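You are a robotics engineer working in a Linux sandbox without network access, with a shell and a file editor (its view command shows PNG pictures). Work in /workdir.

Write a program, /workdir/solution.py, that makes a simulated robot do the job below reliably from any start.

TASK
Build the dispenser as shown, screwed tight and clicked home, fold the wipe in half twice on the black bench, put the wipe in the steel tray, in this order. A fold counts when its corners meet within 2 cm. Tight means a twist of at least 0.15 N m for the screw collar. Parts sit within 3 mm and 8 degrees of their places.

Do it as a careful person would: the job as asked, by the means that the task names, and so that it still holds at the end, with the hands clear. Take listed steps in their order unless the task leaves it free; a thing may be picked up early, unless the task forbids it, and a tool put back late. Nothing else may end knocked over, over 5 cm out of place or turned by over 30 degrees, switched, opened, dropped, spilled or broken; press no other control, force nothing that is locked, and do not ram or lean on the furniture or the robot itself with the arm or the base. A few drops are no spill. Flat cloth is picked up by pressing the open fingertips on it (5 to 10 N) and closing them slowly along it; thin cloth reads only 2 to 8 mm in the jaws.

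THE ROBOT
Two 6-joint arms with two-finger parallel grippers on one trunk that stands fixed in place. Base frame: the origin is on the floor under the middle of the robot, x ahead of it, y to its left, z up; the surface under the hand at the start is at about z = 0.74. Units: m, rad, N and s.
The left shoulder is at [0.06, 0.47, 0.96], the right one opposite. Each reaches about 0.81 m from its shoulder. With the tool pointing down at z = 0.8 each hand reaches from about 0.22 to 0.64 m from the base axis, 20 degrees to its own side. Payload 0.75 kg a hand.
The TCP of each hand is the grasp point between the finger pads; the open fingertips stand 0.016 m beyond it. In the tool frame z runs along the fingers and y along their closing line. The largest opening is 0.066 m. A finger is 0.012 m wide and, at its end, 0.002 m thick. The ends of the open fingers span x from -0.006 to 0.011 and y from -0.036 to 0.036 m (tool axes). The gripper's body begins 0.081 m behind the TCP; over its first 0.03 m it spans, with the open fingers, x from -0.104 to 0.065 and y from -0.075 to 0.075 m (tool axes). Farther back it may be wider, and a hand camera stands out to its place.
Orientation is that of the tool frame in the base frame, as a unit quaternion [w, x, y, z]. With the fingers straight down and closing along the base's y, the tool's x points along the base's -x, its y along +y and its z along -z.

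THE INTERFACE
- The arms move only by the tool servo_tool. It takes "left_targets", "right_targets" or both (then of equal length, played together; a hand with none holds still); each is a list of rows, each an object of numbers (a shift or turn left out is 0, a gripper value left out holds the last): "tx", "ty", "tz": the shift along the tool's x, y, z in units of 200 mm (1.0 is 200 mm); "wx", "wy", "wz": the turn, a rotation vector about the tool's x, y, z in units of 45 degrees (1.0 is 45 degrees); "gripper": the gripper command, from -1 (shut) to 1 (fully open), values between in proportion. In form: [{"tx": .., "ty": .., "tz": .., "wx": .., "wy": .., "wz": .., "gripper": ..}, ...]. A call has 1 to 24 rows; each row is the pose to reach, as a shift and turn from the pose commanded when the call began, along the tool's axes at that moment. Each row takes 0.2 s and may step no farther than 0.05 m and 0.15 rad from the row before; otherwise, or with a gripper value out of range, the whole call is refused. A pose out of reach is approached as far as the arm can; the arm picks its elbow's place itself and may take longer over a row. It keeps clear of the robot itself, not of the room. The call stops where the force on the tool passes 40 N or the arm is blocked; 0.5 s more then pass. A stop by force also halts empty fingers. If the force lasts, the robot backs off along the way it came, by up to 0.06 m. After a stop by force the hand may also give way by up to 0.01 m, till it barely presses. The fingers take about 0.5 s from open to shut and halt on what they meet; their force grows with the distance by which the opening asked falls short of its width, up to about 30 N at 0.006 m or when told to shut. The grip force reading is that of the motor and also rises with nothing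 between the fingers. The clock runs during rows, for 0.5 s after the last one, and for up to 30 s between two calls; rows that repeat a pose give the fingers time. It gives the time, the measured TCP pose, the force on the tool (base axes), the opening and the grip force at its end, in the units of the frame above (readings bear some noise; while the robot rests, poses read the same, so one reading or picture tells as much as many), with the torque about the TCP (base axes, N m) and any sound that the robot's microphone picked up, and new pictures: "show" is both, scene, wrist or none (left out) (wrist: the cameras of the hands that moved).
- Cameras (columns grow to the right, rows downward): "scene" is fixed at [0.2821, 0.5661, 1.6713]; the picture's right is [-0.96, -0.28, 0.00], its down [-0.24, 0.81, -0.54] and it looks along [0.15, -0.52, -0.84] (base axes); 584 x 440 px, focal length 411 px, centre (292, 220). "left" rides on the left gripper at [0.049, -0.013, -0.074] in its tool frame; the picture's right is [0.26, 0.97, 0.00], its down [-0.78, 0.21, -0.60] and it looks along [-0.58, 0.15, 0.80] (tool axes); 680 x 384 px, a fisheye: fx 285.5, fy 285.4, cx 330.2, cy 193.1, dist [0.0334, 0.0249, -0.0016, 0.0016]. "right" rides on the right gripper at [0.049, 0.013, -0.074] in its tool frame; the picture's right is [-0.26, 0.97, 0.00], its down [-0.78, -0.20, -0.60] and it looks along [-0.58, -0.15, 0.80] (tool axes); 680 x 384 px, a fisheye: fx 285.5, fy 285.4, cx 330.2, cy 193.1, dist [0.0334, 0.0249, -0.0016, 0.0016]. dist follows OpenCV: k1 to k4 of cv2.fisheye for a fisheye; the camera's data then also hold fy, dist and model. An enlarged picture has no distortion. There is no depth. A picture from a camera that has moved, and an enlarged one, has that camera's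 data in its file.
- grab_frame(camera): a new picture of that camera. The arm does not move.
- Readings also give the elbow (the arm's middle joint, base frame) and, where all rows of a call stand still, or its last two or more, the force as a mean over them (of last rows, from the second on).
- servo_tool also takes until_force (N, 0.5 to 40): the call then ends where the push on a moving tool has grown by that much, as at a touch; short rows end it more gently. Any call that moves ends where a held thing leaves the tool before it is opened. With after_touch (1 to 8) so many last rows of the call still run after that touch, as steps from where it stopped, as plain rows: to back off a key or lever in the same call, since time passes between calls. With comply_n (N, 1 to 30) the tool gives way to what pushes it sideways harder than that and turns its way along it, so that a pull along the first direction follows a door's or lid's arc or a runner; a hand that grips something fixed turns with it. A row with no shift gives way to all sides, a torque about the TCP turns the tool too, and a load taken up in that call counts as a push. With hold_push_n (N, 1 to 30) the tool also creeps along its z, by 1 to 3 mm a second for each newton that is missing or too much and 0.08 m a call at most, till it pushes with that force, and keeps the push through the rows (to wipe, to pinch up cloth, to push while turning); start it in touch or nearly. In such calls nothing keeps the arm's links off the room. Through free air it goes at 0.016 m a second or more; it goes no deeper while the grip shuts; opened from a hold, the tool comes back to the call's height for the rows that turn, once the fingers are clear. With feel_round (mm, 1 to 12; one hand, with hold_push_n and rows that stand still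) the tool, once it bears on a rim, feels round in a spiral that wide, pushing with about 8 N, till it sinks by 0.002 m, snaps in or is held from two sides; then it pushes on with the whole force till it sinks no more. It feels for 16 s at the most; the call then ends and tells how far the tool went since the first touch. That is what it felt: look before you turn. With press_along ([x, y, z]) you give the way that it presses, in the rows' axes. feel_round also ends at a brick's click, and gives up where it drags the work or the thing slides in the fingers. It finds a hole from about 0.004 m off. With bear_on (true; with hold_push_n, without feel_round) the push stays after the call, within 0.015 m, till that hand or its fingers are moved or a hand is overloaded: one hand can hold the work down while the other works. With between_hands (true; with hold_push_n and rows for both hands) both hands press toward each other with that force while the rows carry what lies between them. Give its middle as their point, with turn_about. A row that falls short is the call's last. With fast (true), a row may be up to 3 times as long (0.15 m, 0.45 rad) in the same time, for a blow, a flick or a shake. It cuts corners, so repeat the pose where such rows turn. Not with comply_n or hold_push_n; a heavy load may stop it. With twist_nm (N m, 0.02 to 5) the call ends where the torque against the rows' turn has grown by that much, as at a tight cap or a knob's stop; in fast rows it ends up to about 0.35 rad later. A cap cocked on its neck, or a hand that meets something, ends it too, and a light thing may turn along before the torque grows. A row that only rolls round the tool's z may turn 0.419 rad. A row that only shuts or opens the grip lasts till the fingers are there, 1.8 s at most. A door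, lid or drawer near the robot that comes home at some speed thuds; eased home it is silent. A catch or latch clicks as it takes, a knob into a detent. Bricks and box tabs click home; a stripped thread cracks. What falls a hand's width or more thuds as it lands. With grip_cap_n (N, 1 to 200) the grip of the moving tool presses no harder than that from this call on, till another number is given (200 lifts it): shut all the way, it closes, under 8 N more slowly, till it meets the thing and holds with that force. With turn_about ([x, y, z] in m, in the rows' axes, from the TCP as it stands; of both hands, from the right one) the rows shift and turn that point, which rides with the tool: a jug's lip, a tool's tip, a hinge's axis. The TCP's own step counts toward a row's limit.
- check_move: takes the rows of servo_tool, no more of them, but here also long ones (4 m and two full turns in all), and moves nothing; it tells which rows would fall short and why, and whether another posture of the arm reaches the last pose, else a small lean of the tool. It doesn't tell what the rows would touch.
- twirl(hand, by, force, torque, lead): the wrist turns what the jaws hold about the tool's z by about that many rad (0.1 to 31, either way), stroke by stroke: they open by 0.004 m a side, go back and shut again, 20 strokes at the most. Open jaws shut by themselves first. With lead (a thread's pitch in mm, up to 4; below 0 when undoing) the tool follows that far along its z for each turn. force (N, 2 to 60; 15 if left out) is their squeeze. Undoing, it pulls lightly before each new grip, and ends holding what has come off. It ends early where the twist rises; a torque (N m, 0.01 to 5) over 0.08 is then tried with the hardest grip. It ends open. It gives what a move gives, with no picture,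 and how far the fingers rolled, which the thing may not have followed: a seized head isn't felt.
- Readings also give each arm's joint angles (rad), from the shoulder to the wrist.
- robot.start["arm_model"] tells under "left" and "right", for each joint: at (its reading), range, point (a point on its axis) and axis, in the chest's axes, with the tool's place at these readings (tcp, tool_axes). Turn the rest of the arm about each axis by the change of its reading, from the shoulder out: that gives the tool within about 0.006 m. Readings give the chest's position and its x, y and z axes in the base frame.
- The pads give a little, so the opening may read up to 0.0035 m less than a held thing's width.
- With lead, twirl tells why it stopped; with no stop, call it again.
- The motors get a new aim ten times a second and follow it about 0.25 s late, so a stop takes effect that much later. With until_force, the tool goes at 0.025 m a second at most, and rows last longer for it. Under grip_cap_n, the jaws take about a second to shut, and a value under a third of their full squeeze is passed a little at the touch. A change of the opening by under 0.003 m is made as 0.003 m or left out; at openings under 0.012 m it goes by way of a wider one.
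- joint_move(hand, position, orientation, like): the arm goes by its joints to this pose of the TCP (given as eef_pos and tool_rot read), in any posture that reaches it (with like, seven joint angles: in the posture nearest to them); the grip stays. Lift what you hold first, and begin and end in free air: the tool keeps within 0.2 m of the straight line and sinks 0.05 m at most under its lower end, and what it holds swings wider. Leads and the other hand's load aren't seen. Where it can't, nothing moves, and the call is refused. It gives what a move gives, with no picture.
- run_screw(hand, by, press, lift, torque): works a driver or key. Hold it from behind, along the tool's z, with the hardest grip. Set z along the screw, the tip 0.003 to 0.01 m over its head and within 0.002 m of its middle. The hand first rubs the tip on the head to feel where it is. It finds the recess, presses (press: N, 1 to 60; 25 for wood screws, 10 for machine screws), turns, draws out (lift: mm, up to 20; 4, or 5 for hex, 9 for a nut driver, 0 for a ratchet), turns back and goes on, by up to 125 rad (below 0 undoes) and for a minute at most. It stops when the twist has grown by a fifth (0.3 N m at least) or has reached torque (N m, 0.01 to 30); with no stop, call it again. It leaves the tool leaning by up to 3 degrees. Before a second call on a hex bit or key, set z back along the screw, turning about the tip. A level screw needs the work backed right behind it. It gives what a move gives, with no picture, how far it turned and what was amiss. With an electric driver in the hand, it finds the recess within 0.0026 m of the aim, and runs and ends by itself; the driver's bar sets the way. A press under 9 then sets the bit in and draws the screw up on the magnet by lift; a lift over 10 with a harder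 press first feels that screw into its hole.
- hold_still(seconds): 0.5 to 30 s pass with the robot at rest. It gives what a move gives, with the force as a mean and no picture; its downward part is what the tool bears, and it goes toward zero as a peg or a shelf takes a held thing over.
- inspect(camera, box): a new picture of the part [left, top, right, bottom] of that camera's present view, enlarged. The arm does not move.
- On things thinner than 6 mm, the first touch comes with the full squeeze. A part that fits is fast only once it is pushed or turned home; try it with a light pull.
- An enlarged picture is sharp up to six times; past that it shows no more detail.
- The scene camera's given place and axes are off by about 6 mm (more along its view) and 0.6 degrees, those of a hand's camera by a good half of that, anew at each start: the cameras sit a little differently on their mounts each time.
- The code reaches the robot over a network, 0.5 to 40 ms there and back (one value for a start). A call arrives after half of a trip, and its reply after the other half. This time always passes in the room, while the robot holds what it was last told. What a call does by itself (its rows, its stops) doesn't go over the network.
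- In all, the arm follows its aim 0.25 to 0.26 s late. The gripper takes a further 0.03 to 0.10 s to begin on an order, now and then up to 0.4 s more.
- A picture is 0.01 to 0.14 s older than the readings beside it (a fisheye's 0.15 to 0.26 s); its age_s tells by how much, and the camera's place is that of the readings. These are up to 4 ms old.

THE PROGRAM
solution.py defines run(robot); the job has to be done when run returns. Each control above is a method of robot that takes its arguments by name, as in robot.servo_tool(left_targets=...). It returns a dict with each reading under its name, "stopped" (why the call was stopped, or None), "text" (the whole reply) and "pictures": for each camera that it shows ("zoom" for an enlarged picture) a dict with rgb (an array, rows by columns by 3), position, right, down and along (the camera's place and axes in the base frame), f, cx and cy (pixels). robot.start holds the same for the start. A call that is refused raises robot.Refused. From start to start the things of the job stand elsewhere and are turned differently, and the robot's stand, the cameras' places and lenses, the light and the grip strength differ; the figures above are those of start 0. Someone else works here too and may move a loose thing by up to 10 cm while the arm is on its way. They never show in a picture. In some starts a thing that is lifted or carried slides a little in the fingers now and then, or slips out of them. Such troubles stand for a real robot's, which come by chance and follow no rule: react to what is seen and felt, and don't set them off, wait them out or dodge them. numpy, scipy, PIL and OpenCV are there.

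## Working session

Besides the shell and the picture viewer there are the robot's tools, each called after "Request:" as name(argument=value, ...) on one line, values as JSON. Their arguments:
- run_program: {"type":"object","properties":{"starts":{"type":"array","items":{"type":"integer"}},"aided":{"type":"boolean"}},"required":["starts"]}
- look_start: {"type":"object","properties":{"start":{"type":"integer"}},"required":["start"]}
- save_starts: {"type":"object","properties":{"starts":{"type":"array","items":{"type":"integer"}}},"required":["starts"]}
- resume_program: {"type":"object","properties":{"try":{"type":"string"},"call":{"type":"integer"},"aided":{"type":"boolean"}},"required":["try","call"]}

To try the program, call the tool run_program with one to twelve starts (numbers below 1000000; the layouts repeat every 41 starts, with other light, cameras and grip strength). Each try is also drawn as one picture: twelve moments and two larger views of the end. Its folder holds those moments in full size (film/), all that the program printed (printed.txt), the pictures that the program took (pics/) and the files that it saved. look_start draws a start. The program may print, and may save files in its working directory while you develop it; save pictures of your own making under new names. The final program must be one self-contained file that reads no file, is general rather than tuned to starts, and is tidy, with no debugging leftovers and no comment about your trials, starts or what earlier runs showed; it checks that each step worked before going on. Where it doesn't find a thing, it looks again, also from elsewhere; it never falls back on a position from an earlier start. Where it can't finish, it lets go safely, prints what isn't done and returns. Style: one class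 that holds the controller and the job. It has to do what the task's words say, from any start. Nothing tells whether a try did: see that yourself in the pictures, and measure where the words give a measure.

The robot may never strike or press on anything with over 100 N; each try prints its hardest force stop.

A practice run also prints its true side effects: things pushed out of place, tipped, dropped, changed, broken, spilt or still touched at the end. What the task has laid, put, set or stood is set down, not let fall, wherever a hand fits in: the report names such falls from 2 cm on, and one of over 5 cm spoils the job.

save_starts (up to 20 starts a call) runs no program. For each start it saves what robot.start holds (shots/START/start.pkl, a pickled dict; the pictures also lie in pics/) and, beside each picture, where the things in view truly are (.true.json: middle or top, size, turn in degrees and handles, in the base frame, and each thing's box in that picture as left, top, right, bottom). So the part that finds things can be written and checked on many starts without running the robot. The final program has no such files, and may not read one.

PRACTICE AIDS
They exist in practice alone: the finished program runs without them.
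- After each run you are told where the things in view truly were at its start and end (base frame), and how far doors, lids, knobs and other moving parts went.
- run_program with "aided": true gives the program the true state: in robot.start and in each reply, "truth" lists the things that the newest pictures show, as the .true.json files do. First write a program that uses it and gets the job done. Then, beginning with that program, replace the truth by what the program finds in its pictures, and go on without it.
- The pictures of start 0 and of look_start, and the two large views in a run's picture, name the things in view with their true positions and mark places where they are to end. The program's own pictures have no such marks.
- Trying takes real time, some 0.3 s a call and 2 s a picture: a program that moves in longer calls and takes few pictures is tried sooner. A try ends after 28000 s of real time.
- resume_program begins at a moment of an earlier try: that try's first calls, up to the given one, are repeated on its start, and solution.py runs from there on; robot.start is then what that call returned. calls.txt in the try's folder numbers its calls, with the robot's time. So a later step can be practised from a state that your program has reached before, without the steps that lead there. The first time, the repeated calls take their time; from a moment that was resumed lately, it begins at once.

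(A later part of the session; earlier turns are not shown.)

```bash
cd /workdir && cat src/30_vision.py src/40_survey.py
```

```text
    # ------------------------------------------------------------------ cameras

    def make_view(self, arm, picture):
        """A hand camera's picture with the readings that belong to it."""
        q = self.backward(arm, self.given_pose(picture) @ inverse(arm.mount))
        return Record(arm=arm, q=q, width=arm.width, rgb=picture['rgb'] * arm.balance, dist=picture.get('dist'),
                      focal=np.array([picture['f'], picture.get('fy', picture['f'])]),
                      centre=np.array([picture['cx'], picture['cy']]) - 0.5, pose=self.camera(arm, q))

    def look(self, arm, points=None):
        """A picture from the resting hand, enlarged round these points if any are given."""
        if not arm.rested:
            self.call('hold_still', seconds=0.5)
            arm.rested = True
        if points is None:
            return self.make_view(arm, self.robot.grab_frame(camera=arm.name)['pictures'][arm.name])
        whole = self.imagine(arm, self.tool(arm))
        limit = np.array(whole.rgb.shape[1::-1])
        pixels = np.clip(self.project(whole, points), 0, limit)
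        half = np.clip(np.ptp(pixels, axis=0).max() / 2 + 18, 56, limit[1] / 2)
        middle = np.clip((pixels.min(0) + pixels.max(0)) / 2, half, limit - half)
        reply = self.robot.inspect(camera=arm.name, box=np.r_[middle - half, middle + half].round().tolist())
        return self.make_view(arm, reply['pictures']['zoom'])

    def imagine(self, arm, T):
        """The geometry of the view that the hand would have at this pose."""
        q = self.joints(arm, T)
        return Record(**{**vars(arm.lens), 'q': q, 'width': arm.width, 'pose': self.camera(arm, q)})

    @staticmethod
    def white_balance(rgb):
        """Gains that take the colour cast out of a picture of mostly grey things."""
        pixels = rgb[(rgb.min(2) > 35) & (rgb.max(2) < 160)].astype(np.float32)
        return 1 / np.median(pixels / pixels.mean(1, keepdims=True), axis=0)

    def camera(self, arm, q=None, errors=None):
        """Where the hand's camera truly is."""
        errors = arm.errors if errors is None else errors
        return self.tool(arm, q, errors) @ turned(shifted(arm.mount, errors[9:12]), errors[12:15])

    @staticmethod
    def project(view, points):
        p = apply(inverse(view.pose), points)
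        if view.dist is None:
            return p[..., :2] / np.maximum(p[..., 2:], 1e-6) * view.focal + view.centre
        angle = np.arctan2(norm(p[..., :2]), p[..., 2])
        bent = angle * np.polyval([*view.dist[::-1], 1.0], angle ** 2)
        return unit(p[..., :2]) * bent[..., None] * view.focal + view.centre

    @staticmethod
    def rays(view, pixels):
        """Directions (base axes) in which these pixels look."""
        p = (np.asarray(pixels, float) - view.centre) / view.focal
        if view.dist is None:
            angle = np.arctan(norm(p))
        else:
            table = np.linspace(0, 1.5, 600)
            angle = np.interp(norm(p), table * np.polyval([*view.dist[::-1], 1.0], table ** 2), table)
        local = np.concatenate([unit(p) * np.sin(angle)[..., None], np.cos(angle)[..., None]], axis=-1)
        return local @ view.pose[:3, :3].T

    def on_plane(self, view, pixels, height):
        rays, eye = self.rays(view, pixels), view.pose[:3, 3]
        return eye + rays * ((height - eye[2]) / np.minimum(rays[..., 2:], -0.02))

    def in_sight(self, view, points, margin=3):
        """Which points lie in the picture and not behind the hand's own fingers."""
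        pixels = self.project(view, points)
        rows, columns = view.rgb.shape[:2]
        seen = np.all((pixels > margin) & (pixels < np.array([columns, rows]) - 1 - margin), axis=-1)
        seen &= unit(points - view.pose[:3, 3]) @ view.pose[:3, 2] > np.cos(1.08)
        to_tool = inverse(self.tool(view.arm, view.q))
        local, eye = apply(to_tool, points), apply(to_tool, view.pose[:3, 3])
        for side in (1, -1):
            for planes in FINGER_FACES:
                mirror, gap = np.array([1, side, 1]), Y * view.width / 2
                seen &= ~pierces(planes, local * mirror - gap, eye * mirror - gap, skin=-0.001)
        return seen

    @staticmethod
    def tint(rgb, hue):
        """How strongly (0 to 1) pixels have a hue, given as (degrees, tolerance)."""
        hsv = cv2.cvtColor(np.asarray(rgb, np.float32), cv2.COLOR_RGB2HSV)
        near = np.clip(2 - np.abs(wrap(hsv[..., 0] - hue[0], 360)) / hue[1] * 1.5, 0, 1)
        return near * hsv[..., 1] * hsv[..., 2] / (hsv[..., 2] + 15)

    # ------------------------------------------------------------------ fitting shapes to pictures

    def edges(self, view, form, T, others=(), count=130):
        """Visible edge points of a shape, their tangents (both in its frame), and which of them outline it."""
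        eye = apply(inverse(T), view.pose[:3, 3])
        axes = turn(swing(Z, unit(form.middle - eye)))
        spacing = 2 * np.pi * form.size / count
        pieces = []
        for body in form.bodies:
            flat = (body - eye) @ axes
            hull = cv2.convexHull((flat[:, :2] / flat[:, 2:] * 1000).astype(np.float32), returnPoints=False)[:, 0]
            pieces.append(resample(body[hull], spacing))
        pieces += [resample(line, spacing) for line in form.lines + form.sunk]
        source = np.concatenate([np.full(len(points), i) for i, (points, _) in enumerate(pieces)])
        points, tangents = (np.vstack(each) for each in zip(*pieces))
        seen, outline = np.ones(len(points), bool), source < len(form.bodies)
        for i, planes in enumerate(form.faces):
            seen &= ~pierces(planes, points, eye)
            outline &= (source == i) | ~pierces(planes, points, eye, skin=-0.0003, behind=1.0)
        if form.sunk:
            height, radius = form.mouth
            through = points + (eye - points) * ((height - points[:, 2]) / (eye[2] - points[:, 2]))[:, None]
            sunk = source >= len(form.bodies) + len(form.lines)
            seen[sunk] = (norm(through[sunk, :2]) < radius) & (eye[2] > height)
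        placed = apply(T, points)
        seen &= self.in_sight(view, placed)
        for other, place in others:
            local = inverse(place)
            for planes in other.faces:
                seen &= ~pierces(planes, apply(local, placed), apply(local, view.pose[:3, 3]))
        return Record(points=points[seen], tangents=tangents[seen], outline=outline[seen], source=source[seen])

    def edge_pixels(self, view, edges, T):
        """Where edge points fall in the picture, and their normals, which point outward on the outline."""
        pixels = self.project(view, apply(T, edges.points))
        along = unit(self.project(view, apply(T, edges.points + edges.tangents * 1e-4)) - pixels)
        return pixels, np.c_[along[:, 1], -along[:, 0]]

    def search(self, view, form, guesses, reach, others=()):
        """Slide each guessed pose over the picture, by up to reach; give the one that meets the edges best."""
        eye = view.pose[:3, 3]
        scale = view.focal[0] / norm(apply(guesses[0], form.middle) - eye)
        shrink = min(1.0, 1 / (scale * max(0.0005, reach / 30)))
        small = cv2.resize(view.rgb, None, fx=shrink, fy=shrink, interpolation=cv2.INTER_AREA)
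        small = cv2.GaussianBlur(small, (0, 0), 0.7)
        span = int(np.ceil(reach * scale * shrink))
        fields = self.edge_directions(small)
        if form.hue:
            tint = self.tint(small, form.hue)
            slope = np.dstack([cv2.Sobel(tint, -1, 1, 0), cv2.Sobel(tint, -1, 0, 1)]) / 8
            fields = np.dstack([fields, -slope / (norm(slope)[..., None] + 0.04)])
        fields = np.pad(fields, ((span + 1, span + 1), (span + 1, span + 1), (0, 0)))
        best = (-np.inf, guesses[0])
        for T in guesses:
            edges = self.edges(view, form, T, others, count=80)
            if len(edges.points) < 12:
                continue
            pixels, normals = self.edge_pixels(view, edges, T)
            weights = np.c_[normals[:, 0] ** 2 - normals[:, 1] ** 2, 2 * normals[:, 0] * normals[:, 1]]
            if form.hue:
                weights = np.c_[weights * ~edges.outline[:, None], 2 * normals * edges.outline[:, None]]
            total = np.zeros((2 * span + 1, 2 * span + 1), np.float32)
            for (u, v), weight in zip(np.round((pixels + 0.5) * shrink + 0.5).astype(int), weights.astype(np.float32)):
                total += fields[v:v + 2 * span + 1, u:u + 2 * span + 1] @ weight
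            score = total.max() / (len(pixels) + 10)
            if score > best[0]:
                v, u = np.unravel_index(total.argmax(), total.shape)
                middle = apply(T, form.middle)
                ray = self.rays(view, self.project(view, middle) + (np.array([u, v]) - span) / shrink)
                best = (score, shifted(T, eye + ray * norm(middle - eye) - middle))
        return best[1]

    @staticmethod
    def edge_directions(image, contrast=3.0):
        """Edge strength (0 to 1) times the cosine and sine of twice the edge normal's angle."""
        gx, gy = cv2.Sobel(image, -1, 1, 0) / 8, cv2.Sobel(image, -1, 0, 1) / 8
        field = np.dstack([(gx * gx - gy * gy).mean(2), (2 * gx * gy).mean(2)])
        return field / (norm(field)[..., None] + contrast ** 2)

    @staticmethod
    def find_edges(view, pixels, normals, window):
        """For each edge point: how far along its normal (pixels) the picture shows an edge, and how clearly."""
        if not hasattr(view, 'smooth'):
            view.smooth = cv2.GaussianBlur(view.rgb, (0, 0), 1.0 if view.dist is None else 0.6)
        offsets = np.arange(-np.ceil(window) - 1.5, np.ceil(window) + 1.6, 0.5)
        colours = 0
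        for aside in (-1.5, 0, 1.5):
            grid = (pixels + aside * normals[:, ::-1] * [1, -1])[:, None] + offsets[:, None] * normals[:, None]
            colours += cv2.remap(view.smooth, grid.astype(np.float32), None, cv2.INTER_LINEAR,
                                 borderMode=cv2.BORDER_REPLICATE) / 3
        slope = norm(colours[:, 2:] - colours[:, :-2]) / np.sqrt(3)
        clear = slope / (slope + 3.0)
        before, here, after = slope[:, :-2], slope[:, 1:-1], slope[:, 2:]
        clear = clear[:, 1:-1] * ((here >= before) & (here > after))
        offsets = offsets[2:-2]
        pick = np.arange(len(pixels)), (clear * np.exp(-0.5 * (offsets / window) ** 2)).argmax(1)
        curve = np.minimum(before[pick] - 2 * here[pick] + after[pick], -1e-6)
        return offsets[pick[1]] + 0.5 * np.clip((before[pick] - after[pick]) / (2 * curve), -0.5, 0.5), clear[pick]

    def fit(self, views, form, guess, spread, start=None, axes=np.eye(3), others=()):
        """Refine a pose on the edges in the views.

        spread holds the guess's standard deviations along and about the given axes. The result tells which
        share of the shape's visible edges the pictures bear out.
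        """
        T = guess if start is None else start
        both = np.kron(np.eye(2), axes)
        prior = both @ np.diag(1 / np.square(spread)) @ both.T
        for slack in (0.002, 0.0015, 0.001, 0.0007, 0.0005, 0.0004):
            middle = apply(T, form.middle)
            effects, misses, clears, windows = [], [], [], []
            for view in views:
                edges = self.edges(view, form, T, others)
                if len(edges.points) < 12:
                    continue
                pixels, normals = self.edge_pixels(view, edges, T)
                window = max(1.5, slack * view.focal[0] / norm(middle - view.pose[:3, 3]))
                miss, clear = self.find_edges(view, pixels, normals, window)
                points = apply(T, edges.points)
                pull = np.array([((self.project(view, points + axis * 1e-4) - pixels) * normals).sum(1) * 1e4
                                 for axis in (X, Y, Z)]).T
                effects.append(np.c_[pull, np.cross(points - middle, pull)])
                misses.append(miss), clears.append(clear), windows.append(np.full(len(miss), window))
            if not effects:
                return Record(pose=T, support=0.0, count=0)
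            effect, miss, clear, window = map(np.concatenate, (effects, misses, clears, windows))
            drift = np.r_[middle - apply(guess, form.middle), turn_vector(T[:3, :3] @ guess[:3, :3].T)]
            step = np.zeros(6)
            for softness in (1.0, 0.5, 0.3, 0.2):
                weight = 0.3 * clear ** 2 / (1 + ((miss - effect @ step) / np.maximum(window * softness, 0.5)) ** 2) ** 2
                step = np.linalg.solve(effect.T @ (effect * weight[:, None]) + prior,
                                       effect.T @ (weight * miss) - prior @ drift)
            T = shifted(turned(T, step[3:], middle), step[:3])
        borne = (clear > 0.3) & (np.abs(miss - effect @ step) < np.maximum(0.8, window * 0.6))
        return Record(pose=T, support=borne.mean(), count=len(miss), firmness=effect.T @ (effect * weight[:, None]),
                      pull=effect.T @ (weight * (miss - effect @ step)))

    # ------------------------------------------------------------------ finding things

    def chart(self, view, origin, cell, counts, height):
        """The picture laid onto a level grid (rows along x), and how well each cell is seen; counts divide by 4."""
        coarse = np.moveaxis(np.mgrid[:counts[0] // 4, :counts[1] // 4], 0, 2) * 4 + 1.5
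        points = np.dstack([origin + coarse * cell, np.full(coarse.shape[:2], height)])
        seen = self.in_sight(view, points.reshape(-1, 3)).reshape(points.shape[:2])
        weight = seen * np.clip(3 * unit(view.pose[:3, 3] - points)[..., 2] - 1.2, 0, 1)
        table = cv2.resize(np.dstack([self.project(view, points), seen, weight]).astype(np.float32), None, fx=4, fy=4)
        image = cv2.remap(view.rgb, table[..., :2].copy(), None, cv2.INTER_LINEAR, borderMode=cv2.BORDER_REPLICATE)
        return image, table[..., 3] * (table[..., 2] > 0.7)

    def slopes(self, views, form, origin, cell, counts, height):
        """Mean over the views of the direction in which the shape's colour, or the brightness, falls off."""
        total, weights = 0, 0.4 * (len(views) > 1) + 1e-3
        width = form.blur / cell
        for view in views:
            image, weight = self.chart(view, origin, cell, counts, height)
            field = self.tint(image, form.hue) if form.hue else 0.6 * np.log(image.mean(2) + 20)
            seen = (weight > 0).astype(np.float32)
            field = cv2.GaussianBlur(field * seen, (0, 0), width) / (cv2.GaussianBlur(seen, (0, 0), width) + 1e-6)
            slope = -np.dstack(np.gradient(field)) * width * 2.5
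            total += slope * (weight / (norm(slope) + 0.15))[..., None]
            weights += weight[..., None]
        return (total / weights).astype(np.float32)

    def candidates(self, form, views, centre, reach, yaws=None, count=1):
        """The likeliest resting poses of a shape within reach (along x and y) of a centre, each with its score."""
        cell = max(0.0015, form.blur / 1.3)
        counts = 4 * np.ceil((np.broadcast_to(reach, 2) + 1.3 * form.size) / (2 * cell)).astype(int)
        origin = np.asarray(centre)[:2] - (counts - 1) * cell / 2
        if yaws is None:
            yaws = np.arange(0, 2 * np.pi / form.sides, 3 * cell / form.size) if form.sides else [0.0]
        fields = {height: self.slopes(views, form, origin, cell, counts, BENCH + height)
                  for height in {loop[0, 2] for loop, _ in form.marks}}
        half = int(max(norm(loop[:, :2]).max() for loop, _ in form.marks) / cell) + 2
        samples = [(*resample(loop, cell / 2), sign) for loop, sign in form.marks]
        scores = []
        for yaw in yaws:
            kernels = {height: np.zeros((2 * half + 1, 2 * half + 1, 2), np.float32) for height in fields}
            for (loop, _), (points, tangents, sign) in zip(form.marks, samples):
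                R = turn(Z * yaw)[:2]
                cells = np.round(points @ R.T / cell).astype(int) + half
                np.add.at(kernels[loop[0, 2]], tuple(cells.T), sign * np.cross(tangents, Z) @ R.T)
            scores.append(sum(cv2.filter2D(fields[height][..., i], -1, kernel[..., i], borderType=cv2.BORDER_CONSTANT)
                              for height, kernel in kernels.items() for i in (0, 1)))
        best = np.max(scores, axis=0) / sum(len(points) for points, _, _ in samples)
        peaks = np.argwhere(best == ndimage.maximum_filter(best, half))
        peaks = peaks[np.all(np.abs(peaks - (counts - 1) / 2) * cell <= reach, axis=1)]
        found = []
        for i, k in sorted(peaks, key=lambda peak: -best[tuple(peak)])[:count]:
            yaw = yaws[np.argmax([score[i, k] for score in scores])]
            found.append(Record(score=best[i, k], pose=pose([*origin + [i * cell, k * cell], BENCH], turn(Z * yaw)) @ form.rest))
        return found

    # ------------------------------------------------------------------ calibration

    def set_place(self, name, T, form=None, spread=(1, 1, 0.0003, 0.002, 0.002, 1)):
        """Take a thing to stand at a new place, known so well beforehand."""
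        self.places[name] = Record(form=form or FORMS[name], pose=T, guess=T, spread=np.array(spread, float))
        return self.places[name]

    def others(self, *names):
        """Shapes and poses of the things that may hide the named ones."""
        return [(place.form, place.pose) for name, place in self.places.items() if name not in names + ('wipe',)]

    def note_sighting(self, view, place, T, firmness, pull=np.zeros(6)):
        """Keep the pose at which a view shows a thing, and how firmly it shows that, in the camera's frame."""
        axes = np.kron(np.eye(2), view.pose[:3, :3])
        loosen = np.linalg.inv(np.eye(6) + firmness * np.square([0.0004] * 3 + [0.01] * 3))
        self.sightings.append(Record(arm=view.arm, q=view.q, place=place, pose=inverse(view.pose) @ T,
                                     firmness=axes.T @ loosen @ firmness @ axes, pull=axes.T @ loosen @ pull))

    def note_bearing(self, view, place, T):
        ray = unit(apply(T, place.form.middle) - view.pose[:3, 3])
        self.note_sighting(view, place, T, np.pad(np.eye(3) - np.outer(ray, ray), (0, 3)) / place.form.blur ** 2)

    def calibrate(self, leniencies=(4, 3)):
        """Adjust the arms' errors and the things' places till all sightings agree as well as they can."""
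        places = list({id(sighting.place): sighting.place for sighting in self.sightings}.values())
        n = len(ARM_ERRORS)
        slots = {id(arm): np.arange(n) + n * i for i, arm in enumerate(self.arms)}
        slots.update({id(place): np.arange(6) + 2 * n + 6 * i for i, place in enumerate(places)})
        for leniency in leniencies:
            prior = 1 / np.concatenate([ARM_ERRORS] * 2 + [place.spread for place in places]) ** 2
            matrix = np.diag(prior)
            vector = -prior * np.concatenate([arm.errors for arm in self.arms]
                                             + [offset(place.guess, place.pose, place.form.middle) for place in places])
            cameras = {}
            for sighting in self.sightings:
                arm, place = sighting.arm, sighting.place
                if id(sighting.q) not in cameras:
                    camera = self.camera(arm, sighting.q)
                    nudged = [self.camera(arm, sighting.q, arm.errors + nudge) for nudge in 1e-4 * np.eye(n)]
                    cameras[id(sighting.q)] = camera, 1e4 * np.array([offset(camera, T) for T in nudged])
                camera, sway = cameras[id(sighting.q)]
                lever = apply(place.pose, place.form.middle) - camera[:3, 3]
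                moved = np.c_[sway[:, :3] + np.cross(sway[:, 3:], lever), sway[:, 3:]]
                effect = np.kron(np.eye(2), camera[:3, :3].T) @ np.c_[-moved.T, np.eye(6)]
                miss = offset(sighting.pose, inverse(camera) @ place.pose, place.form.middle)
                sighting.misfit = np.sqrt(abs(miss @ sighting.firmness @ miss))
                weight = 1 / (1 + (sighting.misfit / leniency) ** 2)
                index = np.r_[slots[id(arm)], slots[id(place)]]
                matrix[np.ix_(index, index)] += weight * effect.T @ sighting.firmness @ effect
                vector[index] += weight * effect.T @ (sighting.pull - sighting.firmness @ miss)
            step = np.linalg.solve(matrix, vector)
            for arm in self.arms:
                arm.errors += step[slots[id(arm)]]
            for place in places:
                shift, rotation = step[slots[id(place)]].reshape(2, 3)
                place.pose = shifted(turned(place.pose, rotation, apply(place.pose, place.form.middle)), shift)

    def recalibrate(self, views, leniencies):
        self.calibrate(leniencies)
        for view in views:
            view.pose = self.camera(view.arm, view.q)

    def rough_calibration(self, views):
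        """Calibrate on what stands out in single pictures: the coloured parts and the wipe's corners."""
        for name in ('bottle', 'collar', 'sleeve', 'cover'):
            hits = [(view, hit) for view in views if view.arm is self.left
                    for hit in self.candidates(FORMS[name], [view], *PARTS_AREA) if hit.score > 0.5]
            groups = [[(view, hit) for view, hit in hits if norm((hit.pose - one.pose)[:3, 3]) < 0.06] for _, one in hits]
            group = max(groups, key=lambda members: sum(hit.score for _, hit in members), default=[])
            if len(group) > 1:
                place = self.set_place(name, pose(group[0][1].pose[:3, 3]))
                for view, hit in group:
                    self.note_bearing(view, place, pose(hit.pose[:3, 3]))
        wipe = self.candidates(FORMS['wipe'], [view for view in views if view.arm is self.right], *WIPE_AREA)[0]
        for i in range(4):
            guess = wipe.pose @ turned(pose((-0.152, -0.152, 0)), Z * i * np.pi / 2, np.zeros(3))
            place = self.set_place(f'corner {i}', guess, FORMS['corner'])
            for view in views:
                for hit in self.candidates(place.form, [view], guess[:3, 3], 0.05, azimuth(guess[:, 0]) + np.arange(-2, 3) * 0.12):
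                    if hit.score > 0.45:
                        self.note_bearing(view, place, hit.pose)
        self.recalibrate(views, (30, 10, 4, 2, 2))

    def locate(self, name, views, area):
        """Find a thing at rest in the area; tells whether the views bear it out."""
        form = FORMS[name]
        spread = (0.01, 0.01, 0.002, 0.03, 0.03, 0.1) if name == 'pump' else (0.01, 0.01, 0.0003, 0.002, 0.002, 0.1)
        others = self.others(name)
        best = Record(merit=0.75, pose=None)
        for hit in self.candidates(form, views, *area, count=4):
            middle = apply(hit.pose, form.middle)
            if 2 * hit.score + 0.9 > best.merit and not any(depth_in(other, T, middle) > -0.004 for other, T in others):
                fit = self.fit(views, form, hit.pose, spread, others=others)
                merit = 2 * hit.score + fit.support * fit.count / (fit.count + 60)
                if merit > best.merit:
                    best = Record(merit=merit, guess=hit.pose, pose=fit.pose)
        if best.pose is not None:
            self.set_place(name, best.guess, spread=(1, 1, *spread[2:5], 1)).pose = best.pose
        self.note('locate', name, best.merit, best.pose is not None and best.pose[:3, 3])  # dev
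        return best.pose is not None

    def fine_calibration(self, views):
        """Calibrate on the edges of all that has been located."""
        self.sightings = []
        for view in views:
            for name, place in self.places.items():
                if name not in ('leaflet', 'tray') and self.in_sight(view, apply(place.pose, [place.form.middle]))[0]:
                    fit = self.fit([view], place.form, place.pose, [0.003] * 3 + [0.01] * 3, others=self.others(name))
                    if fit.support > 0.55 and fit.count > 30:
                        self.note_sighting(view, place, fit.pose, 0.1 * fit.firmness, 0.1 * fit.pull)
        self.recalibrate(views, (8, 4, 3))

    def tour(self, arm, stations):
        """Pictures from a number of stations over the bench."""
        views = []
        for *position, yaw, lean, toward in stations:
            self.travel(arm, pose(position, downward(yaw, lean, toward)), OPENING)
            views.append(self.look(arm))
        return views

    def survey(self):
        """Calibrate both arms and find everything on the bench."""
        left, right = self.arms
        self.park(right)
        near = self.tour(left, STATIONS['left'])
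        self.park(left)
        far = self.tour(right, STATIONS['right'])
        self.park(right)
        self.interpret(near, far)

    def interpret(self, near, far):
        self.rough_calibration(near + far)
        self.locate('leaflet', near + far, LEAFLET_AREA)
        for group in (('bottle', 'collar', 'sleeve', 'cover'), ('stand', 'nest', 'dish', 'pump')):
            for name in group:
                self.places.pop(name, None)
                self.locate(name, near, PARTS_AREA)
            self.fine_calibration(near + far)
        self.locate('tray', far, TRAY_AREA)
        self.ground = faces(np.array([place.pose[:2, 3] for name, place in self.places.items() if name in (*STEPS, 'nest', 'stand')]))

    def park(self, arm):
        self.travel(arm, pose((0.35, arm.shoulder[1], 0.98), downward(0)), OPENING)
```

```bash
cd /workdir && cat src/50_plan.py; sed -n 228,240p src/70_wipe.py; cat tools/build.py tools/ed.py; for f in util cloth_util spy2 cloth18 asm1; do echo "#### $f"; cat dev/$f.py; done; cat tmp/dr.sh tmp/e3.sh
```

```text
    # ------------------------------------------------------------------ keeping clear

    def obstacles(self, *spared):
        """Points on all that stands on the bench, but for the named things."""
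        return np.vstack([ROBOT_STAND] + [apply(T, form.skin) for form, T in self.others(*spared) if form.bodies])

    @staticmethod
    def hand_points(T, opening):
        return apply(T, np.vstack([PALM_SKIN] + [(FINGER_SKIN + Y * opening / 2) * [1, side, 1] for side in (1, -1)]))

    def clearance(self, arm, T, opening, cloud, held=None):
        """Least room between the points and the arm at this pose, with what it holds; the palm keeps 8 mm more."""
        local = apply(inverse(T), cloud)
        local = local[norm(local + Z * 0.07) < 0.21]
        beside = local[norm(local + Z * 0.03) < 0.11]
        beside[:, 1] = np.abs(beside[:, 1]) - opening / 2
        tests = [(planes, local, 0.008) for planes in PALM_FACES] + [(planes, beside, 0) for planes in FINGER_FACES]
        rooms = [(points @ planes[:, :3].T + planes[:, 3]).max(1).min() - more for planes, points, more in tests if len(points)]
        if held and len(local):
            inside, corners = apply(inverse(held.pose), local), held.form.corners
            rooms.append(np.maximum(corners.min(0) - inside, inside - corners.max(0)).max(1).min())
            rooms.append(apply(T @ held.pose, corners)[:, 2].min() - BENCH)
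        q = self.joints(arm, T)
        forearm = -heading(q[0]) * np.sin(q[1] + q[2]) - Z * np.cos(q[1] + q[2])
        high = cloud[cloud[:, 2] > BENCH + 0.06] - apply(T, -Z * arm.lengths[2])
        rooms.append(norm(high - np.outer(np.clip(high @ forearm, 0, arm.lengths[1]), forearm)).min() - 0.045)
        return min(0.04, apply(T, np.vstack(PALM))[:, 2].min() - BENCH - 0.006, *rooms)

    def travel(self, arm, goal, opening=None):
        """Go to a pose in free air, over what stands in the way."""
        self.anchor(arm)
        other = self.left if arm is self.right else self.right
        start, cloud = self.tool(arm), np.vstack([self.obstacles(), self.hand_points(self.tool(other), other.width)])
        width = arm.width if opening is None else max(arm.width, opening)
        wanted = min(0.02, *[self.clearance(arm, T, width, cloud, arm.held) - 0.003 for T in (start, goal)])
        top = max(start[2, 3], goal[2, 3])
        detours = [[]] + [[shifted(T, Z * (top + rise - T[2, 3]) - X * back * (T[0, 3] > 0.45)) for T in (start, goal)]
                          for rise, back in ((0, 0), (0.04, 0), (0.08, 0), (0.04, 0.06), (0.12, 0), (0.12, 0.08))]
        best = (-np.inf, None)
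        for detour in detours:
            stops = [start] + [T for T in detour if min(norm((T - end)[:3, 3]) for end in (start, goal)) > 0.004] + [goal]
            path = np.vstack([self.line(arm, b, a) for a, b in zip(stops, stops[1:])])
            poses = [self.tool(arm, q) for q in path]
            room = min(self.clearance(arm, T, width, cloud, arm.held) - 0.05 * max(0, self.strain(arm, T) - 1.2) for T in poses)
            if room > best[0]:
                best = (room, path)
            if room >= wanted:
                break
        return self.drive([(arm, best[1], opening)], relax=True)

    def effort(self, arm, T, opening, cloud, rise):
        """Cost of coming down to a pose from so far above it; infinite if the arm can't or would hit something."""
        above = shifted(T, Z * rise)
        strain = max(self.strain(arm, T), self.strain(arm, above))
        if strain >= 1:
            return np.inf
        room = min(self.clearance(arm, shifted(T, Z * up), opening, cloud) for up in {0, min(0.012, rise), rise})
        return np.inf if room < 0.0005 else 2 * strain ** 2 + 0.005 / room

    # ------------------------------------------------------------------ choosing grasps

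    @staticmethod
    def grasp(height, roll, pitch):
        """The tool's pose in a part's frame: across its diameter at a height, pitched away from its axis."""
        R = turn(Z * roll) @ turn(Y * pitch) @ downward(0)
        return pose(Z * height - R @ PAD, R)

    @staticmethod
    def off_bench(T, opening):
        """The pose, raised if the fingertips would come too near the bench."""
        tips = apply(T, block((-1, 9), (-500 * opening - 2, 500 * opening + 2), (16,)))
        return shifted(T, Z * max(0, BENCH + 0.003 - tips[:, 2].min()))

    def plan_transfer(self, arm, name, grip, source, targets, rise, upright):
        """The best way to take a part from its pose to one of the target poses, or None.

        upright tells how much it matters that the tool stays near the part's axis.
        """
        height, span = grip
        opening, cloud = min(OPENING, span + 0.015), self.obstacles(name)
        level = azimuth(source[2, :3]) if abs(source[2, 2]) < 0.98 else azimuth(source[:3, :3].T @ (source[:3, 3] - arm.shoulder))
        options = []
        for pitch in np.radians(np.arange(-150, 151, 10)):
            end_on = 0.8 * np.exp(-((pitch - 0.5) / 0.22) ** 2)     # seen along its axis, a part's tilt doesn't show
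            for roll in level + np.arange(24) * np.pi / 12:
                T = self.off_bench(source @ self.grasp(height, roll, pitch), opening)
                if T[2, 2] < -0.6 and self.strain(arm, T) < 1:
                    twist = abs(self.joints(arm, T)[5] - arm.q[5])
                    cost = upright * pitch ** 2 + end_on + np.arccos(-T[2, 2]) ** 2 + 3 * T[2, 1] ** 2 + 0.04 * twist
                    options.append((cost, roll, pitch, T))
        best, ends = Record(cost=np.inf), {}
        for cost, roll, pitch, T in sorted(options, key=lambda option: option[0]):
            if cost < best.cost:
                cost += self.effort(arm, T, opening, cloud, 0.05)
            if cost >= best.cost:
                continue
            key = (roll if name == 'bottle' else 0.0, pitch)
            if key not in ends:
                poses = [target @ self.grasp(height, *key) for target in targets]
                ends[key] = [(self.effort(arm, end, opening, cloud, rise), end) for end in poses if end[2, 2] < -0.3]
            for effort, end in ends[key]:
                total = cost + effort + 0.04 * np.abs(self.joints(arm, end) - self.joints(arm, T))[3:].sum()
                if total < best.cost:
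                    best = Record(cost=total, start=T, end=end, pitch=pitch, point=Z * height, span=span, opening=opening)
        return best if best.cost < np.inf else None
            if route.cost < np.inf:
                best = Record(cost=cost + route.cost, routes=[route])
        return best

    def plan_second_fold(self, outline, limit):
        """How to turn one end of the halved wipe over onto the other; the first route is that on its open side."""
        best, outline = Record(cost=np.inf), apply(self.halved_pose(outline), HALVED)
        for end, haul in product(([0, 3], [1, 2]), HAULS):
            sources = sorted(end, key=lambda i: -outline[i, 1])
            targets = [i ^ 1 for i in sources]
            after = outline + unit(outline[sources[0]] - outline[targets[0]]) * haul
            after[sources] += 0.43 * (after[targets] - after[sources])
            room, bound = self.spare_room(after), min(limit, best.cost)
import sys,glob
s=''.join(open(f).read() for f in sorted(glob.glob('/workdir/src/*.py')))
open('/workdir/tools/core.py','w').write(s)
for d in sys.argv[1:]: s+='\n\n'+open(f'/workdir/dev/{d}.py').read()
open('/workdir/solution.py','w').write(s)
compile(s,'solution.py','exec')
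assert len(sys.argv)==1 or '\ndef run(' in s
def sub(f,a,b):
    f='/workdir/'+f;s=open(f).read();assert s.count(a)==1,(f,a,s.count(a));open(f,'w').write(s.replace(a,b))
def method(f,name,text):
    """replace a whole method (or delete it if text is empty)"""
    import re
    f='/workdir/'+f;s=open(f).read()
    m=re.search(r'(    @staticmethod\n)?    def %s\(.*?(?=\n    def |\n    @|\n    # -----|\Z)'%name,s,re.S);assert m,name
    t=text.strip('\n')
    open(f,'w').write(s[:m.start()]+t+'\n'+s[m.end():] if t else s[:m.start()-1]+s[m.end():])
#### util
import pickle,time,traceback
np.set_printoptions(precision=4,suppress=True,linewidth=200)
NAMES=dict(bottle='dispenser bottle',pump='dispenser pump',sleeve='travel lock sleeve',collar='screw collar',dish='pump dish',cover='dust cover',wipe='wipe',tray='steel tray',stand='pump stand')
KNOWN=('clock','left_','right_','chest','stops so far','left joints allow','right joints allow')
class Dev(DispenserJob):
    n=0;calls=0;clock=0;snaps=True
    def __init__(self,robot):
        DispenserJob.__init__(self,robot);self.scene0={k:v for k,v in robot.start['pictures']['scene'].items() if k!='rgb'}
    def call(self,control,**a):
        r=DispenserJob.call(self,control,**a);self.clock=r['clock'];self.calls+=1
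        x=[l for l in r['text'].split('\n') if l and not l.startswith(KNOWN)]
        if x:self.note('  !!',control,' | '.join(x))
        return r
    def look(self,*a,**k):
        self.calls+=1;return DispenserJob.look(self,*a,**k)
    def note(self,*w):
        def f(x):
            if isinstance(x,np.ndarray) and x.dtype.kind=='f':return str(np.round(x*1000,1) if abs(x).max()<0.3 else np.round(x,3))
            if isinstance(x,float):return '%.4f'%x
            if isinstance(x,(tuple,list)):return '('+' '.join(map(f,x))+')'
            return str(x)
        open('log.txt','a').write('%d %.0fs '%(self.calls,self.clock)+' '.join(map(f,w))+'\n')
    def trace(self,tag,view,form,fit,guess,others=()):
        self.note(tag,'sup %.2f n %d'%(fit.support,fit.count),offset(guess,fit.pose,form.middle),'at',apply(fit.pose,form.middle),'#%d'%self.n)
        im=view.rgb[...,::-1].clip(0,255).astype(np.uint8).copy();e=self.edges(view,form,fit.pose,others)
        for p in self.project(view,apply(fit.pose,e.points)):cv2.circle(im,tuple(np.round(p*16).astype(int).tolist()),22,(255,0,255),-1,cv2.LINE_AA,4)
        cv2.imwrite('t%02d_%s.jpg'%(self.n,tag.replace(' ','_')),im)
        pickle.dump(dict(view={**vars(view),'arm':view.arm.name,'smooth':None,'rgb':cv2.imencode('.jpg',view.rgb.clip(0,255).astype(np.uint8),[1,96])[1]},errors=view.arm.errors.copy(),guess=guess,fit=vars(fit),others=[([k for k in FORMS if FORMS[k] is f][0],T) for f,T in others]),open('t%02d.pkl'%self.n,'wb'));self.n+=1
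    def snap(self,tag,c,size):
        sc=self.scene0;C=self.given_pose(sc);self.calls+=1
        d=apply(inverse(C),c);u=np.clip(sc['cx']+sc['f']*d[0]/d[2],20,564);v=np.clip(sc['cy']+sc['f']*d[1]/d[2],20,420);h=size/d[2]*sc['f']
        r=self.robot.inspect(camera='scene',box=[float(x) for x in(max(0,u-h*1.33),max(0,v-h),min(584,u+h*1.33),min(440,v+h))])
        cv2.imwrite('t%02d_%s.jpg'%(self.n,tag),r['pictures']['zoom']['rgb'][...,::-1]);self.n+=1
        return {k:t for t in r.get('truth',[]) for k in NAMES if NAMES[k]==t['name']}
    def probe(self,name,tag):
        if tag=='slipped':
            T=self.snap(name+'_'+tag,self.tool(self.left)[:3,3],0.15);self.note('TRUTH slipped',self.tool(self.left)[:3,3],T.get(name));return
        if name in('bottle','pump') and tag!='done':return
        T=self.snap(name+'_'+tag,self.places['nest'].pose[:3,3]+Z*0.085,0.075)
        if 'bottle' in T:
            b=np.array(T['bottle']['centre']);self.note('TRUTH',name,tag,'bottle',b,T['bottle']['tilt'],T['bottle']['yaw'],*[(k,np.array(T[k]['centre'])-b,T[k]['tilt'],T[k]['yaw']) for k in STEPS if k in T and k in('pump',name) and k!='bottle' and norm((T[k]['centre']-b)[:2])<0.03],'#%d'%(self.n-1))
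    def save(self,tag):
        keep={k:v for k,v in vars(self).items() if k!='robot'}
        class P(pickle.Pickler):
            def persistent_id(s,o):
                if isinstance(o,Record):
                    for k in FORMS:
                        if FORMS[k] is o:return k
        P(open('state_%s.pkl'%tag,'wb')).dump(keep);self.note('SAVED',tag)
    @classmethod
    def load(cls,robot,data):
        import io
        class U(pickle.Unpickler):
            def persistent_load(s,k):return FORMS[k]
        j=cls.__new__(cls);vars(j).update(U(io.BytesIO(data)).load());j.robot=robot;return j
#### cloth_util
class Cloth(Dev):
    def shot(self,tag,c=None,size=0.2):
        c=self.wc if c is None else c
        w=self.snap(tag,np.array(c),size).get('wipe')
        if w:self.wc=np.array(w['centre']);self.own=np.array(w['own_corners']);self.note('WIPE',tag,(self.own*1000-[0,0,740]).round().astype(int).tolist(),w['top_z'],w['lies_open'],{k:v for k,v in w.items() if k not in('name','centre','corners','top_z','own_corners','lies_open','box')},'#%d'%(self.n-1))
        return self.own
    def hand(self,arm,tag):
        self.calls+=1;u=self.project(self.imagine(arm,self.tool(arm)),apply(self.tool(arm),TIP))
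        r=self.robot.inspect(camera=arm.name,box=[float(x) for x in(u[0]-150,max(0,u[1]-125),u[0]+150,min(384,u[1]+100))])
        cv2.imwrite('t%02d_%s.jpg'%(self.n,tag),r['pictures']['zoom']['rgb'][...,::-1]);self.n+=1
        for w in r.get('truth',[]):
            if w['name']=='wipe':self.wc=np.array(w['centre']);self.own=np.array(w['own_corners']);self.note('WIPE',tag,(self.own*1000-[0,0,740]).round().astype(int).tolist(),w['top_z'],w['lies_open'],'#%d'%(self.n-1))
    def mm(self,p):return ((np.array(p)-self.gauge)*1000-[0,0,740]).round().astype(int).tolist()
    def begin(self):
        w=[t for t in self.robot.start['truth'] if t['name']=='wipe'][0];self.wc=np.array(w['centre']);own=self.own=np.array(w['own_corners'])
        c=CACHE.get(tuple(np.round(self.scene0['position'],3).tolist()))
        if c:
            self.layout=c['start']
            for arm,v in zip(self.arms,c['arms']):arm.errors,arm.sag,arm.play=map(np.array,v);arm.unsure=True
            for k,T in c['places'].items():self.set_place(k,np.array(T),FORMS[k.split()[0]])
            self.park(self.right);self.park(self.left)
        else:self.layout=-1;self.survey();self.save('survey')
        self.wipe=np.array([self.places[f'corner {i}'].pose[:3,3] for i in range(4)]);self.wipe[:,2]=BENCH
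        self.gauge=(self.wipe.mean(0)-own.mean(0))*[1,1,0];self.note('GAUGE',self.gauge)
    def probe(self,name,tag,arms=()):
        if name!='wipe':return Dev.probe(self,name,tag)
        self.note('TIPS',tag,self.mm([apply(self.tool(a),TIP) for a in self.arms]),'WIDTH',*[round(a.width*1000,1) and '%.1f'%(a.width*1000) for a in self.arms])
        if tag in('set','shut'):return
        for a in arms:self.hand(a,tag)
        if not arms:self.shot(tag,self.wc,0.17)
    def show_cloth(self,tag,views,centre,reach,cell,points,corner=None):
        counts=np.full(2,4*int(reach/cell/2));origin=centre[:2]-(counts-1)*cell/2
        m=np.zeros(counts,np.uint8);m[tuple(np.round((points[:,:2]-origin)/cell).astype(int).T)]=1
        ims=[]
        for v in views:
            im,w=self.chart(v,origin,cell,counts,BENCH+0.003);im=(im*np.where(w>0,1,0.4)[...,None]).clip(0,255).astype(np.uint8)[...,::-1].copy()
            cv2.drawContours(im,cv2.findContours(m,cv2.RETR_LIST,cv2.CHAIN_APPROX_NONE)[0],-1,(0,0,255),1);ims.append(im[::-1,::-1])
        cv2.imwrite('t%02d_%s.jpg'%(self.n,tag),np.hstack(ims))
        pickle.dump(dict(views=[{**vars(v),'arm':v.arm.name,'smooth':None,'rgb':cv2.imencode('.jpg',(v.rgb/v.arm.balance).round().clip(0,255).astype(np.uint8),[1,96])[1]} for v in views],centre=centre,reach=reach,cell=cell,corner=corner,own=self.own+self.gauge,phase=self.phase,tools=[self.tool(a) for a in self.arms],widths=[a.width for a in self.arms],balance=[v.arm.balance for v in views]),open('t%02d.pkl'%self.n,'wb'));self.n+=1
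def run(robot):
    j=Cloth(robot)
    try:main(j,robot)
    except Exception:j.note(traceback.format_exc());print(traceback.format_exc()[-200:])
#### spy2
class Spy:
    def __init__(s,robot,job):s.r=robot;s.j=job;s.start=robot.start;s.Refused=robot.Refused
    def __getattr__(s,name):
        def f(**a):
            r=getattr(s.r,name)(**a)
            for w in r.get('truth',None) or []:
                if w['name']=='wipe' and r.get('pictures'):s.j.own=np.array(w['own_corners']);s.j.wc=np.array(w['centre'])
            return r
        return f
def fmt(P):return ' '.join('('+' '.join(str(int(round(v))) for v in p*1000)+')' for p in P)
def seen(j,arm,corner,miss,bare,blunt):
    d=j.own+j.gauge-corner[:3,3];low=d[(d[:,2]<0.02)&(norm(d)<0.09)];R=corner[:3,:3]
    j.note('SEEN',j.phase,arm.name[0],fmt([(miss@R)[:2]]),'truth',fmt(low@R),'bare',bare,'blunt %.1f'%(blunt*1000),'#%d'%(j.n-1))
def layers(j,tag,C,ids):
    P=apply(np.linalg.inv(C),(j.own+j.gauge)[ids]);j.note('STACK',j.phase,tag,fmt(np.vstack([P[0],P[1:]-P[0]])),'max',round(1000*norm(P[:,None]-P).max()))
def ends(j,tag):
    c=j.own+j.gauge
    for ids,o in((j.order[:2],j.order[3]),(j.order[:1:-1],j.order[0])):
        y=unit((c[o]-c[ids[0]])*[1,1,0]);x=np.cross(y,Z);x*=np.sign(x@(j.wc+j.gauge-c[o]))
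        layers(j,tag,pose([*c[ids[0],:2],BENCH],np.c_[x,y,Z]),ids)
def planned(j,p):
    w=getattr(p,'work',None);j.phase=3 if w is None else {'fold_once':1,'fold_again':2,'slide':9}[w.__name__]
    j.note('PLAN',j.phase,'%.1f'%p.cost,*['%s%.1f'%(r.arm.name[0],r.cost) for r in p.routes],j.mm(p.result) if w else '')
    if j.phase==1:
        a,b=[int(np.argmin(norm(j.own-r.source[:3,3]))) for r in p.routes];j.order=[(2*a-b)%4,a,b,(2*b-a)%4]
    if j.phase==2 and norm(j.own[j.order[2]]-p.routes[0].source[:3,3])>0.1:j.order=j.order[::-1]
def probe(j,name,tag):
    if name!='wipe':return Dev.probe(j,name,tag)
    if tag not in('down','laid','smooth','slid','found'):return
    j.shot(tag,j.wc,0.17 if j.phase in(0,1,9) else 0.13)
    if tag=='down':
        for r in j.routes:
            I=np.linalg.inv(r.target);tip=apply(j.tool(r.arm),TIP)
            j.note('AT',j.phase,tag,r.arm.name[0],'tip',fmt([apply(I,tip)]),'corners',fmt([apply(I,p) for p in j.own+j.gauge if norm(p-tip)<0.07]),'w','%.1f'%(r.arm.width*1000))
    elif j.phase in(1,9):ends(j,tag)
    elif j.phase==2:layers(j,tag,j.routes[0].target,j.order)
    elif j.phase==3:
        T=j.routes[0].target;layers(j,tag,pose(apply(T,(0.15,0.15,0.004)),T[:3,:3]*[-1,-1,1]),j.order)
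Cloth.seen=seen;Cloth.planned=planned;Cloth.probe=probe;Cloth.phase=0
def built(j,keep):
    for n in STEPS:
        p=j.places.pop(n);j.set_place('stem' if n=='pump' else n,j.seats(n)[0])
        if keep:j.places['loose '+n]=p
#### cloth18
old_slide=Cloth.plan_slide
def plan_slide(j,outline,limit):
    if j.phase==1 and j.layout in(0,2,19):
        keep=j.sites;lo,rot={0:(0.05,0),2:(0.08,0.2),19:(0.04,0.45)}[j.layout]
        d=[offset(j.halved_pose(outline),j.halved_pose(s.outline),HALVED.mean(0)) for s in keep]
        j.sites=[s for s,x in zip(keep,d) if norm(x[:3])>lo and abs(x[5])>rot];p=old_slide(j,outline,100);j.sites=keep;p.cost-=50;return p
    return old_slide(j,outline,limit)
Cloth.plan_slide=plan_slide
def main(j,robot):
    j.robot=Spy(robot,j);j.begin();built(j,j.layout not in(11,13,14,47,12));j.outlines=[j.wipe];j.map_room();j.rate_sites()
    j.persist(j.fold_wipe,attempts=3);j.persist(j.lay_in_tray,attempts=2);j.stand_back();j.shot('end',j.wc,0.13)
#### asm1
def run(robot):
    j=Dev(robot)
    try:
        j.survey();j.note('errors',j.left.errors,j.right.errors);j.save('survey')
        j.build_dispenser();j.park(j.left)
    except Exception:j.note(traceback.format_exc());print(traceback.format_exc()[-200:])
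export OMP_NUM_THREADS=1 OPENBLAS_NUM_THREADS=1
echo $@ | tr ' ' '\n' | xargs -P2 -I{} python tools/dry.py {} 2>&1 | tail -8
for s in $@; do echo "== $s"; grep -E "PLAN|stance|smooth [lr]|Error|Mishap|MISHAP|slide" tmp/dry/$s/log.txt| cut -d' ' -f3- | cut -c1-200; done
r=$1;shift;pat=$1;shift
for s in ${@:-0 3 5 9 18 7 8 10 16 4 15 2}; do echo "== $s"; grep -E "$pat" runs/${r}_start$s/log.txt | cut -d' ' -f3- | sed 's/, / /g' | cut -c1-150; done
```

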